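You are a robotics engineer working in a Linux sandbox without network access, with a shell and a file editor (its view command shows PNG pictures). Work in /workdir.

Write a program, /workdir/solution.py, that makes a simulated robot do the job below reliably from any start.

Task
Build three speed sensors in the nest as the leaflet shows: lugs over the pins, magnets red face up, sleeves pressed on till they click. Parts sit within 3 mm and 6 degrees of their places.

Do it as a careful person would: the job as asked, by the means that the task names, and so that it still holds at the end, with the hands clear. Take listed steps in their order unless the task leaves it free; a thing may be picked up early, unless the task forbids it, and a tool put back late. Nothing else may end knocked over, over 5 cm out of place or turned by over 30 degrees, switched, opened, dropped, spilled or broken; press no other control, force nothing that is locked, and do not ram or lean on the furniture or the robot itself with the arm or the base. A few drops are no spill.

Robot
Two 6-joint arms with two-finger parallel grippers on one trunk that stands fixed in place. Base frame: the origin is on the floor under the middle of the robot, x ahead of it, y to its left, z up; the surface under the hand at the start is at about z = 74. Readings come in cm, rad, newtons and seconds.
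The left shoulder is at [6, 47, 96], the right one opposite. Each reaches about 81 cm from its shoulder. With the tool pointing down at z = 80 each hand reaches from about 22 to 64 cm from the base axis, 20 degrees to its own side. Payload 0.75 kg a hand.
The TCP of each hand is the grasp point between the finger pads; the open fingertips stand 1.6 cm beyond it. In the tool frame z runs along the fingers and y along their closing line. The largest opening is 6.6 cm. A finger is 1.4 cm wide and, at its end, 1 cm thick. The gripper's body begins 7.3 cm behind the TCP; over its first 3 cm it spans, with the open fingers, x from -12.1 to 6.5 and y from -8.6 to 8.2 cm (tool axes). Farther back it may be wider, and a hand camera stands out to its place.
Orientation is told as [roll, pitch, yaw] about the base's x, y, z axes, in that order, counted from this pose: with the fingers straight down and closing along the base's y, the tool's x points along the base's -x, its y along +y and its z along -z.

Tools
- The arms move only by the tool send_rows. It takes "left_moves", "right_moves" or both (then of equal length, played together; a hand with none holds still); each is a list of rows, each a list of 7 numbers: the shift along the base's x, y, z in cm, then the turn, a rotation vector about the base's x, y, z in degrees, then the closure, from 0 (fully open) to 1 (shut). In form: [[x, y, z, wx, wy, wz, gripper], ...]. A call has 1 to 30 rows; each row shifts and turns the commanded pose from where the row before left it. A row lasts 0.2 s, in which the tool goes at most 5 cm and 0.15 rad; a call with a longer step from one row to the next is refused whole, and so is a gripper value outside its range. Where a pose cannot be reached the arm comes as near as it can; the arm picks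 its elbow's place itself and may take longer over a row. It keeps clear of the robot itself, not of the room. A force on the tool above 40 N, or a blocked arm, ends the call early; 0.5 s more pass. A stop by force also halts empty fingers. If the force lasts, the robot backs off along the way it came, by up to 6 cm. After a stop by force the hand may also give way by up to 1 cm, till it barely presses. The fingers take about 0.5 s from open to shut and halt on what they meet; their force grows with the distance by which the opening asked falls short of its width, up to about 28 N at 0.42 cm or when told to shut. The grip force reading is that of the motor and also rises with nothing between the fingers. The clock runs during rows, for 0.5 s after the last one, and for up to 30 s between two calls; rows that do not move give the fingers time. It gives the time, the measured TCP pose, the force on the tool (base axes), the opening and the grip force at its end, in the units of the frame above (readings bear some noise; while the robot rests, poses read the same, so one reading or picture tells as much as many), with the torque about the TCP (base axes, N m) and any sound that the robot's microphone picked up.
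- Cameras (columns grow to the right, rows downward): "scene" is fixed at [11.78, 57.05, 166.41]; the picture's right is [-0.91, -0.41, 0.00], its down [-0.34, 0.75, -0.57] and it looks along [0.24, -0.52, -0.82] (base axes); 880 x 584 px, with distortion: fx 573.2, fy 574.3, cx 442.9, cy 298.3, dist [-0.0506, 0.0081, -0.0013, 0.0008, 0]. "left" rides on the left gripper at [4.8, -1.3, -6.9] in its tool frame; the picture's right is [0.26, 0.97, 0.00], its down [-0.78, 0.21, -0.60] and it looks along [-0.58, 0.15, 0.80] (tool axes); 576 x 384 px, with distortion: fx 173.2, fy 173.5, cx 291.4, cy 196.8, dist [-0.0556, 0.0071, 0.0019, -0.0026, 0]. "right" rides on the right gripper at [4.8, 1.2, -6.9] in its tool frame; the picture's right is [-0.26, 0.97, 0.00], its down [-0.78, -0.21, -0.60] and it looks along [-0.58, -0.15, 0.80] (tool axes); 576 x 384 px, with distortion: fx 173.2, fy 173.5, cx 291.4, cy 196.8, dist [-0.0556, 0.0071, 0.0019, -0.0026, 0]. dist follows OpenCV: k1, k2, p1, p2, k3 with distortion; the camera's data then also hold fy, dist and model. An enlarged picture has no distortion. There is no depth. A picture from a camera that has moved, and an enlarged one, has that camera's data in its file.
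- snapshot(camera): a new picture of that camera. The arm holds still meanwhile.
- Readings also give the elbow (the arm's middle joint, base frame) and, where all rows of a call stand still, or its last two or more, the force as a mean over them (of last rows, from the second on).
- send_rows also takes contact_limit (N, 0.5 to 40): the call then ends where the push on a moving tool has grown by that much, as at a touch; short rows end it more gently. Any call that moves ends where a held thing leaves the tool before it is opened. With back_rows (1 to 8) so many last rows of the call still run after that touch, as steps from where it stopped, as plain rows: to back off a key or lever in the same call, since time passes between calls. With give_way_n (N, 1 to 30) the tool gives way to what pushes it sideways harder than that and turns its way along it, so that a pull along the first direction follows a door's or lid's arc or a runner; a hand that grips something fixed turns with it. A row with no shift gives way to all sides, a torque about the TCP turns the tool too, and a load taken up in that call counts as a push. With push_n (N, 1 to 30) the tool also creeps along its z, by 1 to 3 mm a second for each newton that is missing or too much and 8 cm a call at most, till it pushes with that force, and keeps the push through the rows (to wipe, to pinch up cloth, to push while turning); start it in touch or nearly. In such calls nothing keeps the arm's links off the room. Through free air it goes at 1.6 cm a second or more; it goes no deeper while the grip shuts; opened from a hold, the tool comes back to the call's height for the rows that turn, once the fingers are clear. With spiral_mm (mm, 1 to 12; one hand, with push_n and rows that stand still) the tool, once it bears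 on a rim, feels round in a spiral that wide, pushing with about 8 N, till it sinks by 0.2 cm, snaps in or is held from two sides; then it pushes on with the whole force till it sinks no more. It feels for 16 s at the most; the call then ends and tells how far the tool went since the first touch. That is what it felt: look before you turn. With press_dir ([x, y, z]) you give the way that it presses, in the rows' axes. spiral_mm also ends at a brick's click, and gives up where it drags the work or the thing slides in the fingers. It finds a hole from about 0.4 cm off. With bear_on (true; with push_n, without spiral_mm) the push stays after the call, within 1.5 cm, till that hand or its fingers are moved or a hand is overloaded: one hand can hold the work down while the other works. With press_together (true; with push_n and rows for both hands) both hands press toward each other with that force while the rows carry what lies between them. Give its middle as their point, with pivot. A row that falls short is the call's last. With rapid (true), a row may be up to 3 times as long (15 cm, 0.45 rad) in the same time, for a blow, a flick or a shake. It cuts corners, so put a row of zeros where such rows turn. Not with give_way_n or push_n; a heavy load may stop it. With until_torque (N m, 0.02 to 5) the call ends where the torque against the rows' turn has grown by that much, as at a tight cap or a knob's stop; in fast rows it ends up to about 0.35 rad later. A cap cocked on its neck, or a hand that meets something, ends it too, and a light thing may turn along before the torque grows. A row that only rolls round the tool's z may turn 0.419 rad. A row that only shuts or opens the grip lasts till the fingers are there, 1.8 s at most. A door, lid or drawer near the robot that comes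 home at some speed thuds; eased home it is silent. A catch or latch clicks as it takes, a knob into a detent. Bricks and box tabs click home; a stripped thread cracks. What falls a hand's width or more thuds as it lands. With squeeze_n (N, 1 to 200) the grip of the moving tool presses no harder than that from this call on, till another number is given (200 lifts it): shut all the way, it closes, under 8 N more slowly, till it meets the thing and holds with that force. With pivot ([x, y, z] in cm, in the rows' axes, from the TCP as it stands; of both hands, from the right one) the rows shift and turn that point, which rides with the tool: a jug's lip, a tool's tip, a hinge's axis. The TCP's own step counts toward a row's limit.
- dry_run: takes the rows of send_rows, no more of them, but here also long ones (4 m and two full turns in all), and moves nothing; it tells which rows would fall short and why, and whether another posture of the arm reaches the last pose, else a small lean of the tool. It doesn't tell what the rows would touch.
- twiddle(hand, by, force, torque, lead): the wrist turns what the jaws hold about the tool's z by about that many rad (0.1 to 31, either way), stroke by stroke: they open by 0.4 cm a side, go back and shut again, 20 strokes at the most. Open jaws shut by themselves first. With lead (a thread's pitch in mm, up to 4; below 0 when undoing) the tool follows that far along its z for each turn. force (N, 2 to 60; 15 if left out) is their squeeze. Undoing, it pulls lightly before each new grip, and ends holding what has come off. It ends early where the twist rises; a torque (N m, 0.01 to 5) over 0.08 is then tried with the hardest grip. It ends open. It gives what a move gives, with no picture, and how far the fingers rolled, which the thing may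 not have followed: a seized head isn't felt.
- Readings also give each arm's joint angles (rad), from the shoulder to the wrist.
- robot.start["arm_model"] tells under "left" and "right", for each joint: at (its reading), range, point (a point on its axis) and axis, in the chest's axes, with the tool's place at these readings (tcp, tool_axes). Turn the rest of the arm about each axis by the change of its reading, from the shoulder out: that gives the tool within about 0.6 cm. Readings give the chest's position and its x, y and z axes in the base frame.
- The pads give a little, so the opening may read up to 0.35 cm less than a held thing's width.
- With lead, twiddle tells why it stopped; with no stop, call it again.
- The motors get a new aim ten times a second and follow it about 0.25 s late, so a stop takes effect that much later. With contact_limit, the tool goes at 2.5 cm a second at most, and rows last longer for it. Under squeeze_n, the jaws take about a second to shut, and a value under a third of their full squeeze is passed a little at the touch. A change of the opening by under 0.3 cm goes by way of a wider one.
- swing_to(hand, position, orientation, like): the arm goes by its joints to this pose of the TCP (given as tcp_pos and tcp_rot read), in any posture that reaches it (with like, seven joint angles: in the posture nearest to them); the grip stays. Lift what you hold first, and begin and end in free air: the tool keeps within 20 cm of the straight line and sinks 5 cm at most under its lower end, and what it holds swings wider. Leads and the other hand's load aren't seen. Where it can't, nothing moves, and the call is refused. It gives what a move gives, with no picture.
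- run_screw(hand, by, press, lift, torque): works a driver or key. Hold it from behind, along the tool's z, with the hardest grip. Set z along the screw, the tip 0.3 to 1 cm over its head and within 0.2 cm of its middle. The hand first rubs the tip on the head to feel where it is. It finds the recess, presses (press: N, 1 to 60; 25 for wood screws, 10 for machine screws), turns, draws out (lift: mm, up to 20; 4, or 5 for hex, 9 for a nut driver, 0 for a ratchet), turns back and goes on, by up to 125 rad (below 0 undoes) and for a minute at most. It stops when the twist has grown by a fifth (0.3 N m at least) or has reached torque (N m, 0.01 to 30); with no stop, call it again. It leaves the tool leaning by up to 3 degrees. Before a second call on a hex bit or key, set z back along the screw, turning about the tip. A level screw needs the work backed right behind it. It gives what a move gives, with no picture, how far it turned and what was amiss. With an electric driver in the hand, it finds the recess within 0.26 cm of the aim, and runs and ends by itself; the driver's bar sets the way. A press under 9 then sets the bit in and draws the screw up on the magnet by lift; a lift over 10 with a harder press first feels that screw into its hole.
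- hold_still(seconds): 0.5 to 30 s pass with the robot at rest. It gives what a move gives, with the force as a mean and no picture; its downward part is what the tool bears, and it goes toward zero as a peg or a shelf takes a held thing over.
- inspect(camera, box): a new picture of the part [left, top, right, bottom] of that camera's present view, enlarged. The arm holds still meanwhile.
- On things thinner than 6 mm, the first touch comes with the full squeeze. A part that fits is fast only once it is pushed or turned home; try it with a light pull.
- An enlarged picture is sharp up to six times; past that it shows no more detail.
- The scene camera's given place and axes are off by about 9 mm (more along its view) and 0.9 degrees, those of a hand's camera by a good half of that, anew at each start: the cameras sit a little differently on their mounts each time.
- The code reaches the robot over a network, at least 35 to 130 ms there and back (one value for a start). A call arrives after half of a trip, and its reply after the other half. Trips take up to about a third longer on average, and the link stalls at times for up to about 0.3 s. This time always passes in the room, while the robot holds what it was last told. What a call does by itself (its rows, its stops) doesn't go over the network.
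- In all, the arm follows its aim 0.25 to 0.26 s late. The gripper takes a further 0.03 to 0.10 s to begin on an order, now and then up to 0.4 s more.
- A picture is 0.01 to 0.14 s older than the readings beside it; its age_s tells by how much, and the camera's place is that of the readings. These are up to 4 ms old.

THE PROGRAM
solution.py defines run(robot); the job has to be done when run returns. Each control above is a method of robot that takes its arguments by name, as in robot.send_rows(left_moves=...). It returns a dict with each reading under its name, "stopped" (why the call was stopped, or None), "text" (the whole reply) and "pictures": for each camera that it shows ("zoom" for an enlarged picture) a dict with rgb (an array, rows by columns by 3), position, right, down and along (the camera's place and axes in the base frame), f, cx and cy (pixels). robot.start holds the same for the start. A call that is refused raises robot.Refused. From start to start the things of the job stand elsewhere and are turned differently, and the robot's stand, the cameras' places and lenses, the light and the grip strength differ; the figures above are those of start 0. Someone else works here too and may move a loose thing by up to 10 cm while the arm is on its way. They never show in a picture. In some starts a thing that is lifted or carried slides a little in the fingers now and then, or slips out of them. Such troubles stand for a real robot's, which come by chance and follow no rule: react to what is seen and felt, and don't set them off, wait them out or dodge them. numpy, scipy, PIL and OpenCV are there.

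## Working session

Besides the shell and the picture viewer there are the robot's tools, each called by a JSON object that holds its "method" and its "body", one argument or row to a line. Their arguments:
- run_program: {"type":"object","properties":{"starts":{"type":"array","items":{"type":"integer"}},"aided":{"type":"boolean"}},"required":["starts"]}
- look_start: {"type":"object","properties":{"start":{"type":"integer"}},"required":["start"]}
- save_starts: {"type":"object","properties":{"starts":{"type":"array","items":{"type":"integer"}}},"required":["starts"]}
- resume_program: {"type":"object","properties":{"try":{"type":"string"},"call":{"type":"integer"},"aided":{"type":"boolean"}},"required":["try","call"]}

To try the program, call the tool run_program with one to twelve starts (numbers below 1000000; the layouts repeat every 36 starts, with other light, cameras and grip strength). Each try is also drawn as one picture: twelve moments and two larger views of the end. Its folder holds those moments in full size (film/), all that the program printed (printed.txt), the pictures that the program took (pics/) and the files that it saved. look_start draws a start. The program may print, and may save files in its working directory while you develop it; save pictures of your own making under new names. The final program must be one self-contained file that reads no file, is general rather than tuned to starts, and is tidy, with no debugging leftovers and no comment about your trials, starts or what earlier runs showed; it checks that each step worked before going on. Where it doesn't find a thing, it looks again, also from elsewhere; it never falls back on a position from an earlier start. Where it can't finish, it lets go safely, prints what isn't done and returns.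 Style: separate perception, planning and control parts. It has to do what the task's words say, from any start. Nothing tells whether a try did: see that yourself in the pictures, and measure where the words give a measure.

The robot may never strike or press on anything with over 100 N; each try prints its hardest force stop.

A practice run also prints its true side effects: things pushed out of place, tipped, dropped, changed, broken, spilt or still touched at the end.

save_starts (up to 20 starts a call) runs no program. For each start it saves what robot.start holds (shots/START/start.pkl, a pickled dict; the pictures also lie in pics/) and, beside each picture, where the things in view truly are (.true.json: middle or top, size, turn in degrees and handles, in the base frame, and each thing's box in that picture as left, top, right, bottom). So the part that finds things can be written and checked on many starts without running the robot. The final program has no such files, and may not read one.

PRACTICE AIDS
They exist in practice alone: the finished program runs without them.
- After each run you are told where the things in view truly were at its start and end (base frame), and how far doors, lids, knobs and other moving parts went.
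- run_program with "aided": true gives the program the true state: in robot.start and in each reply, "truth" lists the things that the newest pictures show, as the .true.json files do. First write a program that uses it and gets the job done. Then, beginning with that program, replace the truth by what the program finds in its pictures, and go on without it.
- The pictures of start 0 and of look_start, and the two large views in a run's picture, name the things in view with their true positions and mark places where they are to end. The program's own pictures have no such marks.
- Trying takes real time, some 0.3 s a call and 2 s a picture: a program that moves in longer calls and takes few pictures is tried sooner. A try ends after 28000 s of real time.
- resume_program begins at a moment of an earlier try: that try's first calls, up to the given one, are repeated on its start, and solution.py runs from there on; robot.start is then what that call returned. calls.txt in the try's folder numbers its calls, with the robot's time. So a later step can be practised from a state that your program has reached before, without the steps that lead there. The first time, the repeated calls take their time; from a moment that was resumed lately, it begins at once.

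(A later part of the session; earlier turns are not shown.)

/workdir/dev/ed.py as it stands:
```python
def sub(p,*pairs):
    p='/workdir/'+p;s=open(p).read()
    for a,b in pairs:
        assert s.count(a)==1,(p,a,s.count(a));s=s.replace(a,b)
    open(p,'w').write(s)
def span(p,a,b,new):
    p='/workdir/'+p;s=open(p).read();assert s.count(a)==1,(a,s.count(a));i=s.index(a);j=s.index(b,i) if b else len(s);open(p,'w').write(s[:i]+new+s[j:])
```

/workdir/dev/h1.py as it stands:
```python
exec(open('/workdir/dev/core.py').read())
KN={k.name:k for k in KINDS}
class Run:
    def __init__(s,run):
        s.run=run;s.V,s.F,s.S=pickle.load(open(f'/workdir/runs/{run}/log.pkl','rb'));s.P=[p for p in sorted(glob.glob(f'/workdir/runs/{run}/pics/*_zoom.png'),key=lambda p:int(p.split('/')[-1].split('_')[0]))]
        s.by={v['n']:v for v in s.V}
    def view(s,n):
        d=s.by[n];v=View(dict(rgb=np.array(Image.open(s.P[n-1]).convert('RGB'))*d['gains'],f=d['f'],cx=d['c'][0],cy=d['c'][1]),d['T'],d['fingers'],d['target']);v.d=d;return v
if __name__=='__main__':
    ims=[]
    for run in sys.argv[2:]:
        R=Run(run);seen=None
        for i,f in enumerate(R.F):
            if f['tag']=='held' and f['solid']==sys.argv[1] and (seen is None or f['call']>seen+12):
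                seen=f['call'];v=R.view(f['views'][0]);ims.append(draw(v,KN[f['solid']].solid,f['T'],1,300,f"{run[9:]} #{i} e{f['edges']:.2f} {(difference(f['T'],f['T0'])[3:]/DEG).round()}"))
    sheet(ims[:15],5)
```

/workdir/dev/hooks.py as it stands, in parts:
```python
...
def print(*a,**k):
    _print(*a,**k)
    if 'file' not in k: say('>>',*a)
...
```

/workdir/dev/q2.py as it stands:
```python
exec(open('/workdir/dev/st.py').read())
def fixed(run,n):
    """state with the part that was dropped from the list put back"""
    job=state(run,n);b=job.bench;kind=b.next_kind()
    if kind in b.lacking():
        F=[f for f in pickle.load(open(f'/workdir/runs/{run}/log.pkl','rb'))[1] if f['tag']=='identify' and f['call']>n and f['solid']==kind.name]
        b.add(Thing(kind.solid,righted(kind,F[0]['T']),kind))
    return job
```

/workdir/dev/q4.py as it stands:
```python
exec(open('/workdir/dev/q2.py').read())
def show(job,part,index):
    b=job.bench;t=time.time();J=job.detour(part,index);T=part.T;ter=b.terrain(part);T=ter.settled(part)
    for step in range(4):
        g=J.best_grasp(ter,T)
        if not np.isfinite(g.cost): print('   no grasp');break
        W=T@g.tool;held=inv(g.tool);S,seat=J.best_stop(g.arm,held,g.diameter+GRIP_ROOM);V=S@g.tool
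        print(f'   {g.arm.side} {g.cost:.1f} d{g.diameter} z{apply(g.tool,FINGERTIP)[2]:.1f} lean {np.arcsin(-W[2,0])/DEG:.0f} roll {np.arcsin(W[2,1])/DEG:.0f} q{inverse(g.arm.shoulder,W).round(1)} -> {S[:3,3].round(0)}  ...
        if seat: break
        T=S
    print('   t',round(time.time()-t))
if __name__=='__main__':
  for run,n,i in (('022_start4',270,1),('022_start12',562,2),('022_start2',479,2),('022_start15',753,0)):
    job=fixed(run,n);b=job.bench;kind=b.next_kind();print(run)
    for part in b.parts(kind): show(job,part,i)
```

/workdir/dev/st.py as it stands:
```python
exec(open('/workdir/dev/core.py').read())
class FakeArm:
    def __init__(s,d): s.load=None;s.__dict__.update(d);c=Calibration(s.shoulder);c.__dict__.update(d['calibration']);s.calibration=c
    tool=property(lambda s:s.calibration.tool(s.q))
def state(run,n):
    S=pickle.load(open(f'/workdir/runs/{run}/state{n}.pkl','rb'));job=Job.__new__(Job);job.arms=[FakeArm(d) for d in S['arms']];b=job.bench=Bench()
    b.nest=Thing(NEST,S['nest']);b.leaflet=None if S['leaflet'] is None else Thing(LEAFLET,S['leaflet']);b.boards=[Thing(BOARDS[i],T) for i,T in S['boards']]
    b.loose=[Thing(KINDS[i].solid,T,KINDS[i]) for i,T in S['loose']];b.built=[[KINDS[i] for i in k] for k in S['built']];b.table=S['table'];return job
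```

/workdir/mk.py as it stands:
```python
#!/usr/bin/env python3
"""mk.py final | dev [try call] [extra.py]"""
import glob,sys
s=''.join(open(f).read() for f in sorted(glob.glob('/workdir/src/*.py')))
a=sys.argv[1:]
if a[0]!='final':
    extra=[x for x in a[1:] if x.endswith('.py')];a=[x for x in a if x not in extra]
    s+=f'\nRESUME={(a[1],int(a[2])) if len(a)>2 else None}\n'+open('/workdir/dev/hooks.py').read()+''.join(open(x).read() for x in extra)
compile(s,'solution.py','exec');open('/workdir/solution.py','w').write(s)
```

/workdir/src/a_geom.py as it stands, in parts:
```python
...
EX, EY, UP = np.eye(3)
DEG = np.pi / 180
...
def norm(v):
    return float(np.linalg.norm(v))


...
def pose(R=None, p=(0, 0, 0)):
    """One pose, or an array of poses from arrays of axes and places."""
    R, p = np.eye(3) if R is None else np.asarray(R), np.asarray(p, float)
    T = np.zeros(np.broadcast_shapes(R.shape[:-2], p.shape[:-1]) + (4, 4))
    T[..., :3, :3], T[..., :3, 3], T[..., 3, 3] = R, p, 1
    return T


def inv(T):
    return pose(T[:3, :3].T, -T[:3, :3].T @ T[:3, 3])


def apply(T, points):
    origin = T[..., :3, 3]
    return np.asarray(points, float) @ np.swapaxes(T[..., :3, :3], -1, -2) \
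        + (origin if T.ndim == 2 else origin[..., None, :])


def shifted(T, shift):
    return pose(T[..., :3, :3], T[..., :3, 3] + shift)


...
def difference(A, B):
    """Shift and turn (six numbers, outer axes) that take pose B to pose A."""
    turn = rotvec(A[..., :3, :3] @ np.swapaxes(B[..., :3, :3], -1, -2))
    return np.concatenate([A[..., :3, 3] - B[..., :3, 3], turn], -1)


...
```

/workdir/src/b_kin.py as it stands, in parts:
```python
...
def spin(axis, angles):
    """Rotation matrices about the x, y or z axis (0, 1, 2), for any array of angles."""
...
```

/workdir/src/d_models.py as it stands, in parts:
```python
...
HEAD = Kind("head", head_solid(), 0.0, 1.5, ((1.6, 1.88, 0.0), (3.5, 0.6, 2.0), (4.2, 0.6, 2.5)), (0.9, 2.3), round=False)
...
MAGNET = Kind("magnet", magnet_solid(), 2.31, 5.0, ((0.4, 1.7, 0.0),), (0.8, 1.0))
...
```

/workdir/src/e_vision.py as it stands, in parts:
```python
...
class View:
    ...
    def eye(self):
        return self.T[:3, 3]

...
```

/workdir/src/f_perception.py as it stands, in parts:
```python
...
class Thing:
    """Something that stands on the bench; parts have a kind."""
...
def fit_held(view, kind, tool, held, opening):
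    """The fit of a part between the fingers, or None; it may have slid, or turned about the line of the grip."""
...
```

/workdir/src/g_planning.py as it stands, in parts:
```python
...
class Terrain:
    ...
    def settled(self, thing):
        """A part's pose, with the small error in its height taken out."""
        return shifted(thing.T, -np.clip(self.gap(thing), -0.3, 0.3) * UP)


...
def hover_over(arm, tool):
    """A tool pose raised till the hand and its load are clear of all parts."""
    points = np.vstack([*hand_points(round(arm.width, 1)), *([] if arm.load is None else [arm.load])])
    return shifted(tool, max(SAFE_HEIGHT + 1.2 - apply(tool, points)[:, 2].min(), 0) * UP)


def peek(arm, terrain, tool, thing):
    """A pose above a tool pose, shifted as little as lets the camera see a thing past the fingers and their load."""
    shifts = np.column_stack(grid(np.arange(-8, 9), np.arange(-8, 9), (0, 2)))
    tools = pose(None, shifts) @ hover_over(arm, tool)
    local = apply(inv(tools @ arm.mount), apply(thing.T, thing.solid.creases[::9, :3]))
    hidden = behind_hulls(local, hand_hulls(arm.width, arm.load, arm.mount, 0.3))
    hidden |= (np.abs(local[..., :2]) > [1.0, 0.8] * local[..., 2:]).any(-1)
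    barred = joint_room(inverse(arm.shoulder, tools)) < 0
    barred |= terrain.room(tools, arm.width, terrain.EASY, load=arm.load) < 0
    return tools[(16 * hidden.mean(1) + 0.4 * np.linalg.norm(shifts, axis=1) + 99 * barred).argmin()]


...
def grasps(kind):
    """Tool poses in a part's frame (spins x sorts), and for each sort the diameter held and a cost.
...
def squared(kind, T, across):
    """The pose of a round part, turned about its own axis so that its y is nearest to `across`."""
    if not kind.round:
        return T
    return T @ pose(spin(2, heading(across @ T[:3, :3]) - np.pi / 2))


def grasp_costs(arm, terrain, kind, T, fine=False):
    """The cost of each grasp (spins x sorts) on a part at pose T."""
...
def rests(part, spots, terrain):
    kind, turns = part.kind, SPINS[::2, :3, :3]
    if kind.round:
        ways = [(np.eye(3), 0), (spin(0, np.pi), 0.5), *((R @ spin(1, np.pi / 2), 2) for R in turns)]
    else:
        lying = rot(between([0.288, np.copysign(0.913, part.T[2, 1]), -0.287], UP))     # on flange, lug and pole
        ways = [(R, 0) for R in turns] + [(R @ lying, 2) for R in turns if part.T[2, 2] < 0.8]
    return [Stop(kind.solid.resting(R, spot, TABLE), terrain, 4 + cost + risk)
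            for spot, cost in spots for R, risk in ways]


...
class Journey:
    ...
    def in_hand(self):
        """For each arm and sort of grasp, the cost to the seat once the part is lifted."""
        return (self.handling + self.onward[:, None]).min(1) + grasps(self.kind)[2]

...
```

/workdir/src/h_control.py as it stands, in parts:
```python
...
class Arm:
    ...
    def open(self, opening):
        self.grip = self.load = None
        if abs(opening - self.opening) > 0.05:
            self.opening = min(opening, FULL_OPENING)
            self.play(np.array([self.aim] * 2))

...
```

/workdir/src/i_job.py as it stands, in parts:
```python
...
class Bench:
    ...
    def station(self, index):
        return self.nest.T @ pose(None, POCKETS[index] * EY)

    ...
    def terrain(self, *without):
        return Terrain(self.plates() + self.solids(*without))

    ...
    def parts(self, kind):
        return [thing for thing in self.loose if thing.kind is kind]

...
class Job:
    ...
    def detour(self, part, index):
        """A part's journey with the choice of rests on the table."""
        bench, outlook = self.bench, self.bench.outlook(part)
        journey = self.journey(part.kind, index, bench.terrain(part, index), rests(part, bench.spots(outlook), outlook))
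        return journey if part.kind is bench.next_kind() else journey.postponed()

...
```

```bash
cd /workdir && export OMP_NUM_THREADS=1 && cat > /tmp/e4.py <<'EOF'
exec(open('/workdir/dev/ed.py').read())
sub('src/g_planning.py',('''    tools = pose(None, shifts) @ hover_over(arm, tool)
    local = apply(inv(tools @ arm.mount), apply(thing.T, thing.solid.creases[::9, :3]))
''','''    hover = hover_over(arm, tool)
    tools = shifted(hover, shifts)
    local = apply(inv(hover @ arm.mount), apply(thing.T, thing.solid.creases[::9, :3]) - shifts[:, None])
'''))
EOF
python3 /tmp/e4.py; cat > /tmp/t.py <<'EOF'
exec(open('/workdir/dev/h1.py').read().split("if __name__")[0])
exec(open('/workdir/dev/st.py').read().split('\n',1)[1])
for run,idx in (('026_start15',(93,125)),('022_start15',(28,)),('022_start12',(71,)),('026_start7',(46,))):
    R=Run(run)
    for i in idx:
        f=R.F[i];d=R.by[f['views'][0]];v=R.view(d['n']);tool=d['T']@inv(d['mount']);k=KN[f['solid']];t=time.time()
        fit=fit_held(v,k,tool,inv(tool)@f['T0'],d['width']);print(run,i,fit and (round(fit.edges,2),round(fit.colour,2),difference(fit.T,f['T0'])*[1,1,1,57,57,57]),round(time.time()-t,1))
# peeks
for run in ('026_start3',):
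    R=Run(run);job=state(run,810)
    for i,f in enumerate(R.F):
        if f['tag'] in('fit_station','find_station') and R.F[min(i+1,len(R.F)-1)]['tag']!='top' and R.F[i-1]['tag']=='held' and i<137:
            h=R.F[i-1];d=R.by[h['views'][0]];held=d['mount']@inv(d['T'])@h['T'];k=KN[h['solid']];d=R.by[f['views'][0]];arm=[a for a in job.arms if a.side==d['side']][0]
            arm.width=d['width'];arm.load=apply(held,k.solid.creases[::5,:3]);idx=np.argmin([norm(job.bench.station(j)[:3,3]-d['target']) for j in range(3)]);st=job.bench.station(idx)
            tool=d['T']@inv(d['mount']);seat=shifted(tool,apply(st,k.seat*UP)-apply(tool,held[:3,3]));t=time.time();P=peek(arm,job.bench.terrain(),seat,Thing(HEAD.solid,st))
            print(k.name,'old',(tool[:3,3]-seat[:3,3]).round(1),'new',(P[:3,3]-seat[:3,3]).round(1),round(time.time()-t,2))
EOF
python3 /tmp/t.py; sed -n 1,12p dev/mock.py | cut -c1-200; ls runs/026_start15/state* | sort -V | tail -3
```

```text
026_start15 93 (0.5, 0.35, array([ 0.162, -0.137, -0.079, -2.479, -1.9  ,  0.033])) 0.5
026_start15 125 (0.75, 0.2, array([-0.096, -0.191,  0.054,  0.859,  0.482, -0.259])) 0.1
022_start15 28 (0.4, 1.0, array([ 0.04 ,  0.305, -0.265, -0.19 ,  0.557,  1.374])) 0.9
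022_start12 71 (0.37, 0.92, array([ 0.079, -0.024, -0.336,  6.238,  0.379,  0.973])) 0.6
026_start7 46 (0.79, 1.0, array([ 0.54 , -0.09 , -1.026,  2.418,  3.337, -0.731])) 0.9
head old [ 0.  -0.1  7.7] new [-1.  -2.   9.8] 0.4
head old [-0.3  3.2  9.7] new [-1.  1.  8.] 0.13
head old [-0.   0.   7.4] new [1.  0.  7.8] 0.12
head old [ 2.4 -2.2  8.8] new [-2.  -2.   7.9] 0.11
head old [-0.1  4.9  8. ] new [-3.   4.   7.8] 0.11
head old [-2.7  1.  10.3] new [-1.   0.   7.8] 0.12
ring old [-0.   0.1  5.6] new [-1.   0.   5.5] 0.12
ring old [0.  0.1 5.4] new [1.  0.  5.4] 0.12
ring old [0.1 0.  5.5] new [-2.   2.   5.4] 0.11
ring old [ 0.1 -0.   5.4] new [-1.   0.   5.5] 0.12
magnet old [0.  0.  3.9] new [ 0. -1.  4.] 0.11
magnet old [0.1 0.  4.1] new [-1. -1.  4.] 0.12
magnet old [0.1 0.2 4. ] new [-3.  0.  4.] 0.1
coil old [-0.1  0.1  3.2] new [1.  1.  3.2] 0.12
coil old [0.2 0.2 3.1] new [-1.   1.   3.2] 0.11
coil old [-0.   0.1  3.2] new [-1.  -1.   3.2] 0.11
sleeve old [-0.1 -0.   4.6] new [ 2.  -1.   4.6] 0.13
sleeve old [ 0.  -0.   4.6] new [-2.   2.   4.6] 0.12
sleeve old [-7.7 -1.8  6.5] new [2.  0.  6.5] 0.13
exec(open('/workdir/dev/core.py').read())
rng=np.random.default_rng(0)
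class Mock:
    class Refused(Exception): pass
    def __init__(s):
        s.start=pickle.load(open('/workdir/shots/0/start.pkl','rb'));s.q={};s.c={};s.n=0
        for h in SH:
            s.q[h]=inverse(SH[h],pose(Rotation.from_euler('xyz',s.start[h+'_tcp_rot']).as_matrix()@DOWN,s.start[h+'_tcp_pos']));s.c[h]=shifted(forward(SH[h],s.q[h]-Arm.SAG*joint_loads(SH[h],s.q[h])),r
        s.k=rng.normal(1,.12,6)
    def send_rows(s,squeeze_n,**kw):
        s.n+=1;r=dict(s.start,stopped=None,text='');(k,rows),=kw.items();h=k[:-6]
        for row in rows:
runs/026_start15/state828.pkl
runs/026_start15/state836.pkl
runs/026_start15/state844.pkl
```

```bash
cd /workdir && export OMP_NUM_THREADS=1 && cat > /tmp/t.py <<'EOF'
exec(open('/workdir/dev/q4.py').read().split("if __name__")[0])
job=fixed('026_start15',828);b=job.bench
for part in b.parts(MAGNET):
    print(part.middle,part.T[2,2]);show(job,part,1)
    ter=b.terrain(part);T=squared(MAGNET,ter.settled(part),EY);tools,d,_=grasps(MAGNET)
    for a in job.arms:
        c=grasp_costs(a,ter,MAGNET,T).min(0);W=T@tools[0];print(a.side,[(int(np.arcsin(-w[2,0])/DEG),round(x,1)) for w,x in zip(W,c) if x<99])
    J=job.detour(part,1);print([[(int(p),round(x,1)) for p,x in zip(np.arange(-180,180,7.5),h) if x<99] for h in J.in_hand()])
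EOF
python3 /tmp/t.py
```

```text
[ 38.807 -16.395  74.547] -1.0
   no grasp
   t 3
left [(45, np.float64(3.8))]
right [(0, np.float64(0.0)), (7, np.float64(0.0)), (15, np.float64(0.3)), (22, np.float64(0.5)), (29, np.float64(0.8)), (37, np.float64(1.2)), (45, np.float64(3.0)), (-37, np.float64(2.8)), (-29, np.float64(0.9)), (-22, np.float64(0.6)), (-15, np.float64(0.3)), (-7, np.float64(0.1))]
[[(-127, np.float64(14.0)), (-120, np.float64(11.9)), (-112, np.float64(11.5)), (-105, np.float64(11.3)), (-97, np.float64(11.1)), (-90, np.float64(11.0)), (-82, np.float64(11.0)), (-75, np.float64(11.1)), (-67, np.float64(11.2)), (-60, np.float64(11.5)), (-52, np.float64(4.3)), (-45, np.float64(3.7)), (-37, np.float64(7.2)), (-30, np.float64(5.3)), (-22, np.float64(5.0)), (-15, np.float64(4.8)), (-7, np.float64(4.6)), (0, np.float64(4.7)), (7, np.float64(4.3)), (15, np.float64(4.5)), (22, np.float64(4.6)), (30, np.float64(4.9)), (37, np.float64(5.3)), (45, np.float64(3.5)), (52, np.float64(2.9)), (60, np.float64(11.8)), (67, np.float64(11.5)), (75, np.float64(11.3)), (82, np.float64(11.0)), (90, np.float64(10.9)), (97, np.float64(11.0)), (105, np.float64(11.1)), (112, np.float64(11.3)), (120, np.float64(11.6)), (127, np.float64(12.0)), (135, np.float64(13.9))], [(-127, np.float64(13.8)), (-120, np.float64(11.8)), (-112, np.float64(11.5)), (-105, np.float64(11.2)), (-97, np.float64(11.1)), (-90, np.float64(10.9)), (-82, np.float64(11.0)), (-75, np.float64(11.1)), (-67, np.float64(11.3)), (-60, np.float64(11.5)), (-52, np.float64(3.8)), (-45, np.float64(1.8)), (-37, np.float64(1.4)), (-30, np.float64(1.0)), (-22, np.float64(0.7)), (-15, np.float64(0.5)), (-7, np.float64(1.7)), (0, np.float64(4.3)), (7, np.float64(2.3)), (15, np.float64(0.1)), (22, np.float64(0.3)), (30, np.float64(0.6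)), (37, np.float64(1.1)), (45, np.float64(1.5)), (52, np.float64(2.0)), (60, np.float64(11.6)), (67, np.float64(11.3)), (75, np.float64(11.1)), (82, np.float64(10.9)), (90, np.float64(10.8)), (97, np.float64(10.9)), (105, np.float64(11.0)), (112, np.float64(11.3)), (120, np.float64(11.6)), (127, np.float64(11.9)), (135, np.float64(14.0))]]
```

```bash
cd /workdir && export OMP_NUM_THREADS=1 && cat > /tmp/e5.py <<'EOF'
exec(open('/workdir/dev/ed.py').read())
sub('src/g_planning.py',('''        ways = [(np.eye(3), 0), (spin(0, np.pi), 0.5), *((R @ spin(1, np.pi / 2), 2) for R in turns)]
''','''        lying = spin(1, (104 if part.T[2, 2] < -0.8 else 90) * DEG)     # let go early, it drops onto its side
        ways = [(np.eye(3), 0), (spin(0, np.pi), 0.5), *((R @ lying, 2) for R in turns)]
'''))
EOF
python3 /tmp/e5.py; python3 /tmp/t.py | head -6 | cut -c1-250; ./mk.py dev
```

```text
[ 38.807 -16.395  74.547] -1.0
   right 20.7 d1.7 z0.3 lean -38 roll 0 q[ 0.9  1.   1.1 -0.4  1.6 -0.5] -> [ 39. -18.  75.] tilt 104 lean 39 roll 0 q[ 0.4  0.7  1.7  0.8  1.  -2.3] False
   right 10.7 d1.7 z0.5 lean 51 roll -0 q[ 1.1  0.9  1.4 -0.7  1.4  2.4] -> [51. -9. 79.] tilt 0 lean -53 roll -0 q[ 1.   0.9  1.3 -1.1  1.  -1.2] True
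   t 2
left [(45, np.float64(3.8))]
right [(0, np.float64(0.0)), (7, np.float64(0.0)), (15, np.float64(0.3)), (22, np.float64(0.5)), (29, np.float64(0.8)), (37, np.float64(1.2)), (45, np.float64(3.0)), (-37, np.float64(2.8)), (-29, np.float64(0.9)), (-22, np.float64(0.6)), (-15, np.flo
```

{"method": "run_program", "body": {
  "starts": [38,51,39,8,10,11]
}}

```text
start 38: the program ran to its end; ended at 1628 s after 950 calls; force stops 0; side effects: none; picture: runs/027_start38/film.png
truly, at the start (base frame, cm): sensor head middle [31.1, 29.4, 77.2], turned -33.0 degrees; seal ring middle [58.0, -14.9, 74.4], turned -27.0 degrees; ring magnet middle [34.1, 19.6, 74.4], turned -117.0 degrees; copper coil middle [57.0, -38.6, 74.8], turned -49.0 degrees; sensor head middle [34.4, 7.2, 77.2], turned -170.0 degrees; seal ring middle [32.3, -12.1, 74.4], turned -4.0 degrees; ring magnet middle [66.0, 26.6, 74.4], turned 175.0 degrees; copper coil middle [45.7, -15.4, 75.5], turned 30.0 degrees; sensor head middle [55.0, 9.6, 77.2], turned 178.0 degrees; seal ring middle [56.4, 0.5, 74.4], turned 103.0 degrees; ring magnet middle [44.6, 23.0, 75.2], turned -46.0 degrees; copper coil middle [40.8, -47.8, 74.8], turned 176.0 degrees; sensor sleeve middle [50.5, -46.3, 75.8], turned -119.0 degrees; sensor sleeve middle [63.9, -30.1, 75.8], turned -67.0 degrees; sensor sleeve middle [44.5, -33.2, 76.6], turned 148.0 degrees; coil kit board middle [44.5, -30.5, 74.6], turned -90.0 degrees
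truly, at the end (base frame, cm): sensor head middle [45.5, -3.0, 78.1], turned -90.0 degrees; seal ring middle [46.4, -3.0, 77.7], turned -11.0 degrees; ring magnet middle [46.3, 4.5, 79.1], turned 6.0 degrees; sensor head middle [45.5, -10.5, 78.2], turned -90.0 degrees; seal ring middle [46.3, -10.5, 77.7], turned -21.0 degrees; copper coil middle [46.3, 4.5, 80.3], turned -21.0 degrees; sensor head middle [45.4, 4.5, 78.1], turned -89.0 degrees; seal ring middle [46.3, 4.5, 77.7], turned 70.0 degrees; ring magnet middle [46.4, -3.0, 79.1], turned -91.0 degrees; sensor sleeve middle [46.3, -3.0, 79.9], turned -105.0 degrees; sensor sleeve middle [46.3, 4.5, 79.9], turned -67.0 degrees; sensor sleeve middle [46.3, -10.5, 79.9], turned 178.0 degrees; coil kit board middle [44.5, -30.5, 74.6], turned -90.0 degrees; head kit board middle [44.8, 26.3, 75.2], turned -91.0 degrees
Setback: the fingers do not get to the ring
Setback: a magnet is not where it was seen
Sensor 1 is built.
Sensor 2 is built.
Sensor 3 is built.

start 51: the program ran to its end; ended at 2272 s after 1214 calls; force stops 0; side effects: none; picture: runs/027_start51/film.png
truly, at the start (base frame, cm): sensor head middle [62.4, 10.0, 77.2], turned -24.0 degrees; seal ring middle [53.2, -31.5, 75.2], turned 143.0 degrees; ring magnet middle [54.4, 5.5, 74.4], turned -168.0 degrees; copper coil middle [54.1, -47.5, 74.8], turned 119.0 degrees; sensor head middle [63.6, -5.9, 77.2], turned 78.0 degrees; seal ring middle [40.3, -3.0, 74.4], turned 21.0 degrees; ring magnet middle [34.9, 22.3, 74.4], turned 57.0 degrees; copper coil middle [35.0, -30.4, 74.8], turned 3.0 degrees; sensor head middle [51.7, 35.8, 77.2], turned 49.0 degrees; seal ring middle [61.3, -18.9, 74.4], turned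 -173.0 degrees; ring magnet middle [38.6, 31.2, 74.4], turned 29.0 degrees; copper coil middle [65.9, -15.1, 74.8], turned 27.0 degrees; sensor sleeve middle [57.9, -41.6, 76.6], turned 162.0 degrees; sensor sleeve middle [37.1, -42.3, 75.8], turned -83.0 degrees; sensor sleeve middle [64.8, -36.9, 75.8], turned 162.0 degrees; head kit board middle [49.5, 19.5, 75.2], turned -90.0 degrees
truly, at the end (base frame, cm): sensor head middle [50.5, -15.5, 78.2], turned -90.0 degrees; seal ring middle [51.3, -8.0, 77.7], turned 177.0 degrees; ring magnet middle [51.4, -8.0, 79.1], turned -141.0 degrees; copper coil middle [51.4, -8.0, 80.3], turned 160.0 degrees; sensor head middle [50.5, -8.0, 78.1], turned -90.0 degrees; seal ring middle [51.2, -15.5, 77.7], turned 3.0 degrees; ring magnet middle [51.3, -0.5, 79.1], turned 132.0 degrees; copper coil middle [51.3, -15.6, 80.3], turned 11.0 degrees; sensor head middle [50.5, -0.5, 78.2], turned -90.0 degrees; seal ring middle [51.3, -0.5, 77.7], turned 154.0 degrees; ring magnet middle [51.3, -15.6, 79.1], turned -1.0 degrees; copper coil middle [51.3, -0.5, 80.3], turned 23.0 degrees; sensor sleeve middle [51.4, -8.0, 79.9], turned -153.0 degrees; sensor sleeve middle [51.3, -15.5, 79.9], turned -73.0 degrees; sensor sleeve middle [51.3, -0.5, 79.9], turned 179.0 degrees; coil kit board middle [49.5, -35.5, 74.6], turned -90.0 degrees
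Setback: a magnet is not where it was seen
Sensor 1 is built.
Sensor 2 is built.
Sensor 3 is built.

start 39: the program ran to its end; ended at 1323 s after 867 calls; force stops 0; side effects: none; picture: runs/027_start39/film.png
truly, at the start (base frame, cm): sensor head middle [33.9, 25.7, 77.2], turned -4.0 degrees; seal ring middle [56.2, -9.0, 74.4], turned 133.0 degrees; ring magnet middle [57.0, 40.6, 74.4], turned 16.0 degrees; copper coil middle [56.2, 8.2, 74.8], turned -74.0 degrees; sensor head middle [61.3, 7.1, 77.2], turned -24.0 degrees; seal ring middle [34.3, -10.5, 74.4], turned -65.0 degrees; ring magnet middle [53.0, 38.4, 74.4], turned -13.0 degrees; copper coil middle [58.0, -34.7, 74.8], turned -123.0 degrees; sensor head middle [34.2, 11.3, 77.2], turned 171.0 degrees; seal ring middle [43.9, -15.7, 75.0], turned -39.0 degrees; ring magnet middle [40.3, 36.9, 74.4], turned 173.0 degrees; copper coil middle [64.4, -36.7, 74.8], turned -113.0 degrees; sensor sleeve middle [55.0, -27.9, 75.8], turned 167.0 degrees; sensor sleeve middle [30.0, -22.9, 75.2], turned -87.0 degrees; sensor sleeve middle [45.0, -44.7, 75.8], turned -25.0 degrees; head kit board middle [44.5, 24.5, 75.2], turned -90.0 degrees
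truly, at the end (base frame, cm): sensor head middle [45.5, 4.5, 78.2], turned -90.0 degrees; seal ring middle [46.3, -10.5, 77.7], turned 132.0 degrees; ring magnet middle [46.3, -3.0, 79.1], turned 21.0 degrees; sensor head middle [45.5, -3.0, 78.1], turned -90.0 degrees; seal ring middle [46.3, 4.5, 77.7], turned -51.0 degrees; ring magnet middle [46.3, 4.5, 79.1], turned -42.0 degrees; copper coil middle [46.3, -10.6, 80.3], turned -92.0 degrees; sensor head middle [45.5, -10.5, 78.2], turned -90.0 degrees; seal ring middle [46.3, -3.0, 77.7], turned -85.0 degrees; ring magnet middle [46.3, -10.6, 79.1], turned -67.0 degrees; sensor sleeve middle [46.3, -3.0, 79.9], turned -155.0 degrees; sensor sleeve middle [46.3, 4.5, 79.9], turned 91.0 degrees; sensor sleeve middle [46.3, -10.5, 79.9], turned 25.0 degrees; coil kit board middle [42.1, -29.6, 74.6], turned -87.0 degrees; head kit board middle [44.5, 24.5, 75.2], turned -90.0 degrees
Setback: a magnet is not where it was seen
Sensor 1 is built.
Sensor 2 is built.
Sensor 3 is built.

start 8: the program ran to its end; ended at 1390 s after 859 calls; force stops 0; side effects: none; picture: runs/027_start8/film.png
truly, at the start (base frame, cm): sensor head middle [52.3, 3.1, 77.2], turned 89.0 degrees; seal ring middle [32.1, -32.9, 74.4], turned -87.0 degrees; ring magnet middle [32.4, 5.6, 74.4], turned -6.0 degrees; copper coil middle [31.9, -21.8, 74.8], turned -179.0 degrees; sensor head middle [59.4, 26.7, 77.2], turned -126.0 degrees; seal ring middle [35.3, -15.1, 74.4], turned -127.0 degrees; ring magnet middle [32.5, -6.0, 74.4], turned -179.0 degrees; copper coil middle [54.6, -17.2, 74.8], turned -160.0 degrees; sensor head middle [34.8, -2.5, 76.2], turned 88.0 degrees; seal ring middle [52.8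, -26.3, 74.4], turned 66.0 degrees; ring magnet middle [43.1, 21.2, 75.2], turned -110.0 degrees; copper coil middle [35.1, -27.4, 74.8], turned -28.0 degrees; sensor sleeve middle [41.6, -29.1, 75.8], turned -137.0 degrees; sensor sleeve middle [32.9, -53.0, 75.8], turned 121.0 degrees; sensor sleeve middle [65.1, -48.0, 75.8], turned 24.0 degrees; head kit board middle [44.5, 14.5, 75.2], turned -90.0 degrees
truly, at the end (base frame, cm): sensor head middle [45.4, -20.5, 78.2], turned -90.0 degrees; seal ring middle [46.3, -13.0, 77.7], turned -73.0 degrees; ring magnet middle [46.3, -20.4, 79.1], turned -38.0 degrees; copper coil middle [46.3, -5.5, 80.3], turned -135.0 degrees; sensor head middle [45.5, -5.5, 78.2], turned -90.0 degrees; seal ring middle [46.3, -5.5, 77.7], turned -127.0 degrees; ring magnet middle [46.4, -13.0, 79.1], turned 175.0 degrees; sensor head middle [45.5, -13.0, 78.1], turned -90.0 degrees; seal ring middle [46.3, -20.5, 77.7], turned -25.0 degrees; ring magnet middle [46.3, -5.5, 79.1], turned 167.0 degrees; copper coil middle [46.3, -13.0, 80.3], turned -15.0 degrees; sensor sleeve middle [46.3, -20.5, 79.9], turned -137.0 degrees; sensor sleeve middle [46.3, -13.0, 79.9], turned 180.0 degrees; sensor sleeve middle [46.3, -5.5, 79.9], turned 69.0 degrees; coil kit board middle [44.5, -40.5, 74.6], turned -90.0 degrees; feed bar middle [38.5, 79.0, 74.6], turned -90.0 degrees
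Setback: a magnet is not where it was seen
Sensor 1 is built.
Sensor 2 is built.
Sensor 3 is built.

start 10: the program ran to its end; ended at 1265 s after 826 calls; force stops 0; side effects: none; picture: runs/027_start10/film.png
truly, at the start (base frame, cm): sensor head middle [47.2, 34.2, 77.2], turned -121.0 degrees; seal ring middle [28.3, -15.9, 74.4], turned -134.0 degrees; ring magnet middle [52.6, -4.8, 74.4], turned -72.0 degrees; copper coil middle [27.7, -29.3, 74.8], turned 15.0 degrees; sensor head middle [50.1, -15.6, 77.2], turned 84.0 degrees; seal ring middle [33.9, -15.7, 74.8], turned -131.0 degrees; ring magnet middle [56.3, -1.1, 74.4], turned -172.0 degrees; copper coil middle [26.6, -49.1, 74.8], turned 27.0 degrees; sensor head middle [28.7, -4.0, 77.2], turned -62.0 degrees; seal ring middle [50.2, -20.9, 74.4], turned -86.0 degrees; ring magnet middle [34.3, 22.5, 74.8], turned -22.0 degrees; copper coil middle [50.3, -25.5, 74.8], turned -44.0 degrees; sensor sleeve middle [55.2, -22.2, 75.8], turned -92.0 degrees; sensor sleeve middle [27.5, -23.0, 75.8], turned 37.0 degrees; sensor sleeve middle [40.1, -40.2, 76.6], turned 68.0 degrees; head kit board middle [40.4, 11.9, 75.2], turned -103.0 degrees
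truly, at the end (base frame, cm): sensor head middle [40.5, -5.5, 78.2], turned -90.0 degrees; seal ring middle [41.3, -5.5, 77.7], turned -149.0 degrees; ring magnet middle [41.3, -12.9, 79.1], turned -99.0 degrees; sensor head middle [40.4, -20.5, 78.2], turned -90.0 degrees; seal ring middle [41.3, -13.0, 77.7], turned 77.0 degrees; ring magnet middle [41.2, -20.5, 79.1], turned -102.0 degrees; sensor head middle [40.5, -13.0, 78.1], turned -90.0 degrees; seal ring middle [41.2, -20.5, 77.7], turned -10.0 degrees; ring magnet middle [41.3, -5.5, 79.1], turned 95.0 degrees; copper coil middle [41.3, -5.5, 80.3], turned -15.0 degrees; sensor sleeve middle [41.3, -13.0, 79.9], turned -136.0 degrees; sensor sleeve middle [41.3, -20.5, 79.9], turned 22.0 degrees; sensor sleeve middle [41.3, -5.5, 79.9], turned 100.0 degrees; coil kit board middle [39.5, -40.5, 74.6], turned -90.0 degrees; feed bar middle [33.5, 79.0, 74.6], turned -90.0 degrees; feed bar middle [42.5, 79.0, 74.6], turned -90.0 degrees
Sensor 1 is built.
Sensor 2 is built.
Sensor 3 is built.

start 11: the program ran to its end; ended at 1045 s after 486 calls; force stops 9, the hardest at 53 N; side effects: none; picture: runs/027_start11/film.png
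truly, at the start (base frame, cm): sensor head middle [51.0, 6.1, 75.2], turned 46.0 degrees; seal ring middle [55.9, -8.0, 74.4], turned 71.0 degrees; ring magnet middle [28.9, 13.7, 74.4], turned 38.0 degrees; copper coil middle [35.7, -14.6, 74.8], turned 62.0 degrees; sensor head middle [38.5, 39.9, 78.0], turned 1.0 degrees; seal ring middle [26.1, -33.2, 74.4], turned 165.0 degrees; ring magnet middle [45.5, 41.1, 75.2], turned -115.0 degrees; copper coil middle [28.8, -4.5, 74.8], turned -164.0 degrees; sensor head middle [29.4, -9.7, 74.9], turned -137.0 degrees; seal ring middle [55.0, -2.0, 74.4], turned 40.0 degrees; ring magnet middle [54.2, 16.9, 74.4], turned -46.0 degrees; copper coil middle [35.9, -23.4, 75.6], turned -16.0 degrees; sensor sleeve middle [54.2, -34.6, 75.8], turned -21.0 degrees; sensor sleeve middle [49.2, -2.8, 75.8], turned -99.0 degrees; sensor sleeve middle [26.8, -22.2, 75.2], turned -87.0 degrees; coil kit board middle [39.3, -27.4, 74.6], turned -89.0 degrees
truly, at the end (base frame, cm): sensor head middle [31.1, 19.3, 74.9], turned 24.0 degrees; seal ring middle [55.9, -8.0, 74.4], turned 71.0 degrees; ring magnet middle [28.9, 13.7, 74.4], turned 38.0 degrees; copper coil middle [35.7, -14.6, 74.8], turned 62.0 degrees; sensor head middle [40.5, 9.5, 78.2], turned -90.0 degrees; seal ring middle [26.1, -33.2, 74.4], turned 165.0 degrees; ring magnet middle [45.5, 41.1, 75.2], turned -115.0 degrees; copper coil middle [28.8, -4.5, 74.8], turned -164.0 degrees; sensor head middle [30.6, -14.6, 75.2], turned -11.0 degrees; seal ring middle [55.0, -2.0, 74.4], turned 40.0 degrees; ring magnet middle [54.2, 16.9, 74.4], turned -46.0 degrees; copper coil middle [35.9, -23.4, 75.6], turned -16.0 degrees; sensor sleeve middle [54.2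, -34.6, 75.8], turned -21.0 degrees; sensor sleeve middle [49.2, -2.8, 75.8], turned -99.0 degrees; sensor sleeve middle [26.8, -22.2, 75.2], turned -87.0 degrees; coil kit board middle [39.3, -27.4, 74.6], turned -89.0 degrees
Setback: the right arm was stopped: stopped in row 2 (right hand): the force on the tool passed its limit at 47 N (the readings are from after the stop); the commanded pose is now the measured one
Setback: the right arm was stopped: stopped in row 2 (right hand): the force on the tool passed its limit at 46 N (the readings are from after the stop); the commanded pose is now the measured one
Setback: the right arm was stopped: stopped in row 2 (right hand): the force on the tool passed its limit at 51 N (the readings are from after the stop); the commanded pose is now the measured one
Setback: the right arm was stopped: stopped in row 2 (right hand): the force on the tool passed its limit at 50 N (the readings are from after the stop); the commanded pose is now the measured one
Setback: the right arm was stopped: stopped in row 2 (right hand): the force on the tool passed its limit at 53 N (the readings are from after the stop); the commanded pose is now the measured one
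Setback: the right arm was stopped: stopped in row 2 (right hand): the force on the tool passed its limit at 47 N (the readings are from after the stop); the commanded pose is now the measured one
Setback: the right arm was stopped: stopped in row 2 (right hand): the force on the tool passed its limit at 53 N (the readings are from after the stop); the commanded pose is now the measured one
Setback: the right arm was stopped: stopped in row 2 (right hand): the force on the tool passed its limit at 48 N (the readings are from after the stop); the commanded pose is now the measured one
Setback: the right arm was stopped: stopped in row 2 (right hand): the force on the tool passed its limit at 47 N (the readings are from after the stop); the commanded pose is now the measured one
Not finished: dev limit
Sensor 1 lacks head, ring, magnet, coil, sleeve.
Sensor 2 lacks head, ring, magnet, coil, sleeve.
Sensor 3 lacks ring, magnet, coil, sleeve.
```

```bash
cd /workdir; n=$(grep "MOVE" runs/027_start11/log.txt | head -1 | sed 's/^\[\([0-9]*\).*/\1/'); ./lg 027_start11 $((n+36)) 480 "STATE\|identify\|recheck" 190 | sed 's/stopped in row.*limit/STOP/' | head -90
```

```text
231 #27 fit_station head e0.89 c1.00 n221 moved [0.05 -0. 0.02] [-0.11 -0.13 -0.05]
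231 gauge 2 0.02
231 MOVE head [51.95 5.85 75.34] tilt 90.0 yaw 45 to 0 stops 289
231 grasp left cost 21.7 d 0.6 lean 22 az -45 q [-0.73 0.98 1.03 0.05 0.74 0.03]
233 #28 confirm head e0.84 c0.74 n225 moved [0.03 0.07 0.06] [0.19 -0.33 0.12]
233 grasp left cost 21.7 d 0.6 lean 23 az -44 q [-0.73 0.97 1.03 0.06 0.74 0.02]
237 #29 confirm head e0.87 c0.71 n440 moved [0. -0. -0.02] [-0.12 0.1 -0.08]
242 lined: left -0.02 rt [-0.5 0.] turn [-0. 0.3 0.2] Fz 4.2 [-0. -0.6] [0.4 0.6] [-0.4 0.6] [-0.3 0.2]
243 closed 0.47 31.6
245 #30 held head e0.89 c0.95 n167 moved [0.02 0.02 -0.06] [-0.24 0.29 -0.12]
245 stop ('[33.21 20.25 75.69] tilt 106.7 yaw -23', False)
247 #31 held head e0.87 c0.86 n166 moved [0. 0.01 0.01] [-0.01 -0.04 0.09]
252 lined: left 0.05 rt [-0.1 0.5] turn [-0.1 -0.2 -0.] Fz 4.5 [-1.5 -1.3] [0.1 1.2] [-0.2 0.1] [-0.7 -0.1]
255 lowered: left 0.44 rt [0.8 -0.3] turn [-0.4 -0.3 -0.1] Fz 19.9 [-0.1 0.5] z74.21 z74.20
258 MOVE head [30.43 -9.96 74.97] tilt 107.0 yaw 90 to 0 stops 289
258 grasp right cost 21.4 d 0.6 lean 2 az -5 q [1.03 0.61 1.75 -0.01 0.72 1.12]
261 #32 confirm head e0.87 c0.54 n241 moved [-0.04 0.03 0.03] [0.07 0.23 0.02]
261 grasp right cost 21.4 d 0.6 lean 2 az -5 q [1.03 0.61 1.75 -0.01 0.72 1.12]
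265 #34 confirm head e0.84 c0.65 n373 moved [-0.02 -0.01 0.02] [-0.14 -0.05 -0.06]
271 lined: left -0.07 rt [0.1 0.3] turn [-0.5 0. -0.1] Fz 5.0 [0.6 0.6] [0.3 -0.8] [-0.7 0.9] [-0.3 0.1] [0.1 0.1]
272 closed 0.44 31.8
274 #35 held head e0.56 c1.00 n25 moved [0.92 -0.12 -0.12] [-1.5 14.72 4.03]
274 stop None
274 stop None
276 #36 held head e0.58 c0.84 n24 moved [-0.46 0.11 0.96] [-3.58 -21.44 -2.81]
285 lined: left 0.23 rt [1.6 1.8] turn [1. -0.2 0.4] Fz 21.0 [-0.1 -0.9] [-0.7 0.1] [-0.6 0.] [-0.3 0.2] [0.8 1.] [1.7 1.2] [1.4 1.6] [1.4 1.8]
287 lowered: left 0.97 rt [1.7 1.8] turn [1.3 -0.3 0.3] Fz 32.4 [1.6 1.8] [1.6 1.8]
290 MOVE head [32.02 18.93 74.99] tilt 106.5 yaw -23 to 0 stops 289
290 grasp left cost 20.5 d 1.88 lean -24 az -108 q [-1.01 0.64 1.75 0.41 1.03 0.61]
293 #37 confirm head e0.84 c0.62 n236 moved [0.03 -0.11 -0.] [0.29 -0.91 0.47]
293 grasp left cost 20.6 d 1.88 lean -24 az -108 q [-1.01 0.65 1.75 0.42 1.03 0.58]
297 #38 confirm head e0.85 c0.64 n460 moved [-0.01 -0. 0.01] [-0.01 0.16 -0.01]
303 lined: left -0.02 rt [0.5 0.3] turn [0. -0.2 -0.] Fz 4.2 [-0.3 0.3] [-0.8 0.2] [-1.2 -0.] [-0.1 0.3] [-0. 0.]
304 closed 1.72 23.0
306 #39 held head e0.90 c0.59 n205 moved [0.05 0.04 -0.03] [0.13 0.54 0.52]
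306 stop ('[33.21 20.25 75.69] tilt 106.7 yaw -23', False)
308 #40 held head e0.90 c0.59 n205 moved [-0. -0. -0.] [0. 0.03 -0.02]
314 lined: left -0.01 rt [-0.4 0.] turn [0.2 0.2 0.2] Fz 4.8 [-0.8 0.7] [0.4 -0.3] [0.3 0.3] [0.3 -0.1] [-0.6 0.5]
316 lowered: left 0.41 rt [-0.1 0.7] turn [0.2 -0.2 0.] Fz 14.7 [-0.4 0.] z74.83
319 MOVE head [30.32 -9.72 75.58] tilt 107.0 yaw 90 to 0 stops 289
319 grasp right cost 21.5 d 0.6 lean 2 az -5 q [1.03 0.59 1.77 0. 0.7 1.11]
322 #41 confirm head e0.84 c0.62 n257 moved [-0.41 -0.14 -0.5] [-1.62 0.38 -0.13]
322 grasp right cost 21.4 d 0.6 lean 2 az -5 q [1.04 0.61 1.76 -0.01 0.72 1.13]
326 #43 confirm head e0.85 c0.72 n391 moved [-0. -0. -0.04] [0. -0. -0.01]
332 lined: left 0.03 rt [-0. 0.2] turn [-0.3 0.1 -0.4] Fz 4.8 [-0.5 -2.1] [0.6 0.3] [-0.1 0.] [-0.4 0.1] [0. 0.1]
333 closed 0.46 32.7
335 #44 held head e0.74 c1.00 n35 moved [0.76 -0.03 0.42] [0.42 8.35 0.53]
335 stop None
335 stop None
337 #45 held head e0.76 c0.84 n33 moved [-0.09 -0.02 -0.18] [1.74 2.6 -0.41]
347 lined: left 0.21 rt [0.6 -0.2] turn [0.4 -0.4 0.] Fz 28.2 [0.2 1.7] [-1.2 -0.9] [0.3 -0.7] [0.2 -0.5] [0.2 -0.2] [0.5 -0.2] [0.5 -0.2] [0.5 -0.2] [0.5 -0.2]
349 !! STOP at 47 N (the readings are from after the stop); the commanded pose is now the measured one []
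349 >> Setback: the right arm was stopped: STOP at 47 N (the readings are from after the stop); the commanded pose is now the
350 stop None
352 #46 held head e0.71 c0.94 n34 moved [-0. 0. 0.] [0.05 0.02 0.05]
362 lined: left 0.21 rt [0.6 0.2] turn [0.7 -0.5 0.3] Fz 26.5 [0.6 -0.2] [0.6 -0.2] [0.1 -0.8] [-0.3 0.7] [-0.2 0.7] [-0.9 0.4] [0.2 -0.] [0.5 0.2] [0.6 0.2] [0.6 0.2] [0.6 0.2]
364 !! STOP at 46 N (the readings are from after the stop); the commanded pose is now the measured one []
364 >> Setback: the right arm was stopped: STOP at 46 N (the readings are from after the stop); the commanded pose is now the
365 stop None
367 #47 held head e0.68 c0.84 n37 moved [0.29 -0.11 0.36] [-0.41 2.33 -1.05]
375 lined: left 0.66 rt [0.1 -0.2] turn [0.3 -0.3 -0.] Fz 38.1 [0.6 0.2] [0.8 0.3] [0.8 0.9] [-0.5 -0.6] [0.7 0.] [0.1 -0.1] [-0.2 -0.2] [-0.1 -0.3] [0. -0.2]
382 lined: left 0.68 rt [0.1 -0.4] turn [-0.1 -0.3 -0.1] Fz 26.3 [0.3 -0.6] [-0.3 -0.] [0.1 0.6] [-0. -0.1] [0. -0.2] [0.1 -0.4]
384 !! STOP at 51 N (the readings are from after the stop); the commanded pose is now the measured one []
384 >> Setback: the right arm was stopped: STOP at 51 N (the readings are from after the stop); the commanded pose is now the
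385 stop None
387 #48 held head e0.44 c0.00 n34 moved [0.24 0.04 0.89] [-8.87 -14.1 -3.95]
394 lined: left 0.77 rt [2.3 0.8] turn [0.4 0.1 0.1] Fz 26.3 [0.1 -0.4] [0.3 -0.4] [1.1 -0.1] [0.7 -0.2] [0.4 -0.1] [1.2 0.3] [2.1 0.6] [2.2 0.9]
401 lined: left 0.76 rt [0.6 -0.2] turn [0.3 0.1 0.2] Fz 30.3 [0.4 0.7] [0.2 0.1] [0.3 0.] [0.1 -0.1] [0.4 -0.2] [0.6 -0.2]
402 !! STOP at 50 N (the readings are from after the stop); the commanded pose is now the measured one []
402 >> Setback: the right arm was stopped: STOP at 50 N (the readings are from after the stop); the commanded pose is now the
403 stop None
405 #49 held head e0.77 c0.66 n22 moved [-0.25 -0.14 -0.7] [0.74 4.28 -3.41]
414 lined: left 0.28 rt [0.3 -0.5] turn [0.5 -0.1 0.3] Fz 33.9 [0.6 -0.2] [1.9 1.7] [1. -0.6] [0.2 -0.4] [-0.4 -0.5] [-0.1 -0.1] [0.1 -0.5] [0.1 -0.5] [0.2 -0.5]
415 !! STOP at 53 N (the readings are from after the stop); the commanded pose is now the measured one []
415 >> Setback: the right arm was stopped: STOP at 53 N (the readings are from after the stop); the commanded pose is now the
416 stop None
418 #50 held head e0.55 c0.69 n22 moved [-0.02 -0.01 -0.01] [0.15 -0.98 0.29]
428 !! STOP at 47 N (the readings are from after the stop); the commanded pose is now the measured one []
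428 >> Setback: the right arm was stopped: STOP at 47 N (the readings are from after the stop); the commanded pose is now the
429 stop None
431 #51 held head e0.67 c0.66 n30 moved [-0.06 0.03 0.03] [-0.09 0.36 0.69]
440 lined: left 0.30 rt [0.1 -0.1] turn [0.7 -0.1 0.3] Fz 33.9 [0.3 -0.5] [2. -0.8] [0.4 0.6] [-0.2 0.4] [-0.5 0.1] [-0.2 0.2] [-0.7 0.1] [-0.6 0.2] [-0.5 0.2] [-0.4 0.2] [0.7 2.4] [1.1 -1.8
441 !! STOP at 53 N (the readings are from after the stop); the commanded pose is now the measured one []
441 >> Setback: the right arm was stopped: STOP at 53 N (the readings are from after the stop); the commanded pose is now the
442 stop None
444 #52 held head e0.65 c0.65 n31 moved [0. 0. -0.02] [0.16 0.58 0.01]
453 !! STOP at 48 N (the readings are from after the stop); the commanded pose is now the measured one []
453 >> Setback: the right arm was stopped: STOP at 48 N (the readings are from after the stop); the commanded pose is now the
454 stop None
456 #53 held head e0.59 c0.75 n27 moved [-0.24 0.03 -0.21] [0.24 0.31 0.28]
```

```bash
cd /workdir && for s in 38 51 39 8; do n=$(grep "magnet is not where" runs/027_start$s/log.txt | head -1 | sed 's/^\[\([0-9]*\).*/\1/'); echo == $s; ./lg 027_start$s $((n-4)) $((n+22)) "STATE\|recheck\|grasp\|gauge\|fit_station\|top" 130 | head -7; done
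```

```text
== 38
608 #98 confirm magnet e0.75 c0.95 n177 moved [-0.03 0.03 -0.01] [-0.12 -0.09 -0.07]
612 #99 confirm magnet e0.39 c0.48 n344 moved [-0. -0. 0.] [-0.08 -0.1 -0.04]
612 >> Setback: a magnet is not where it was seen
622 #100 identify magnet e0.74 c0.90 n334 [74.28 22.93 74.52] tilt 4.3 yaw 0
624 #101 confirm magnet e0.84 c1.00 n171 moved [0.01 0.01 -0.07] [-0.26 0.25 -0.]
628 #103 confirm magnet e0.70 c0.91 n342 moved [-0.01 0.01 0.03] [-0.84 -0.04 -0.62]
633 lined: left -0.02 rt [-0.6 0.1] turn [0.1 0.1 0.1] Fz 3.8 [-0.6 1.] [0. -0.1] [-0.1 -1.3] [-0.1 0.5]
== 51
593 #108 confirm magnet e0.85 c0.96 n174 moved [0.02 -0.07 0.01] [0.14 -0.29 -0.01]
597 #109 confirm magnet e0.44 c0.48 n343 moved [0.03 -0.03 -0.02] [0.05 -0.42 -0.06]
597 >> Setback: a magnet is not where it was seen
607 #110 identify magnet e0.83 c0.94 n353 [37.52 27.59 74.54] tilt 0.2 yaw -0
611 #111 identify magnet e0.46 c0.31 n315 [33.54 -1.72 73.21] tilt 68.6 yaw -16
615 #112 identify sleeve e0.36 c1.00 n366 [32.65 16.3 75.53] tilt 72.4 yaw 180
617 #113 identify sleeve e0.19 c1.00 n389 [31.92 15.97 75.94] tilt 30.5 yaw -150
== 39
446 #70 confirm magnet e0.76 c0.97 n174 moved [0.03 -0.01 -0.07] [0.13 0.07 -0.]
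450 #71 confirm magnet e0.39 c0.48 n345 moved [-0.01 0.01 0.01] [-0.03 -0.15 0.05]
450 >> Setback: a magnet is not where it was seen
460 #72 identify magnet e0.80 c0.93 n353 [61.45 32.56 74.37] tilt 0.1 yaw 0
462 #73 confirm magnet e0.79 c0.94 n175 moved [0.06 -0.04 -0.03] [0.17 0.14 0.02]
466 #74 confirm magnet e0.70 c0.96 n344 moved [0. -0.01 -0.03] [0.4 0.52 -0.02]
472 lined: left -0.24 rt [-1.7 0.3] turn [0. 0.6 -0.1] Fz 3.8 [-1.1 -1.3] [-0.6 0.3] [0.6 1.5] [-0.1 -0.7] [-0.2 -0.7]
== 8
488 #78 confirm magnet e0.07 c0.00 n175 moved [-0.72 -1.03 -0.] [-0.38 0.4 -0.04]
488 >> Setback: a magnet is not where it was seen
496 #79 identify magnet e0.85 c0.92 n355 [30.96 -8.47 74.49] tilt 0.1 yaw -0
498 #80 confirm magnet e0.89 c0.97 n176 moved [0.02 0.03 0.01] [-0.06 0.07 0.]
502 #81 confirm magnet e0.84 c0.99 n351 moved [-0.01 -0.02 0.01] [-0.29 0.06 0.02]
507 lined: left 0.01 rt [0.1 0.] turn [-0.3 0.2 0.2] Fz 3.9 [-1.7 0.6] [-0.4 0.3] [0.6 0.2] [-0.2 0.]
508 closed 1.59 23.6
```

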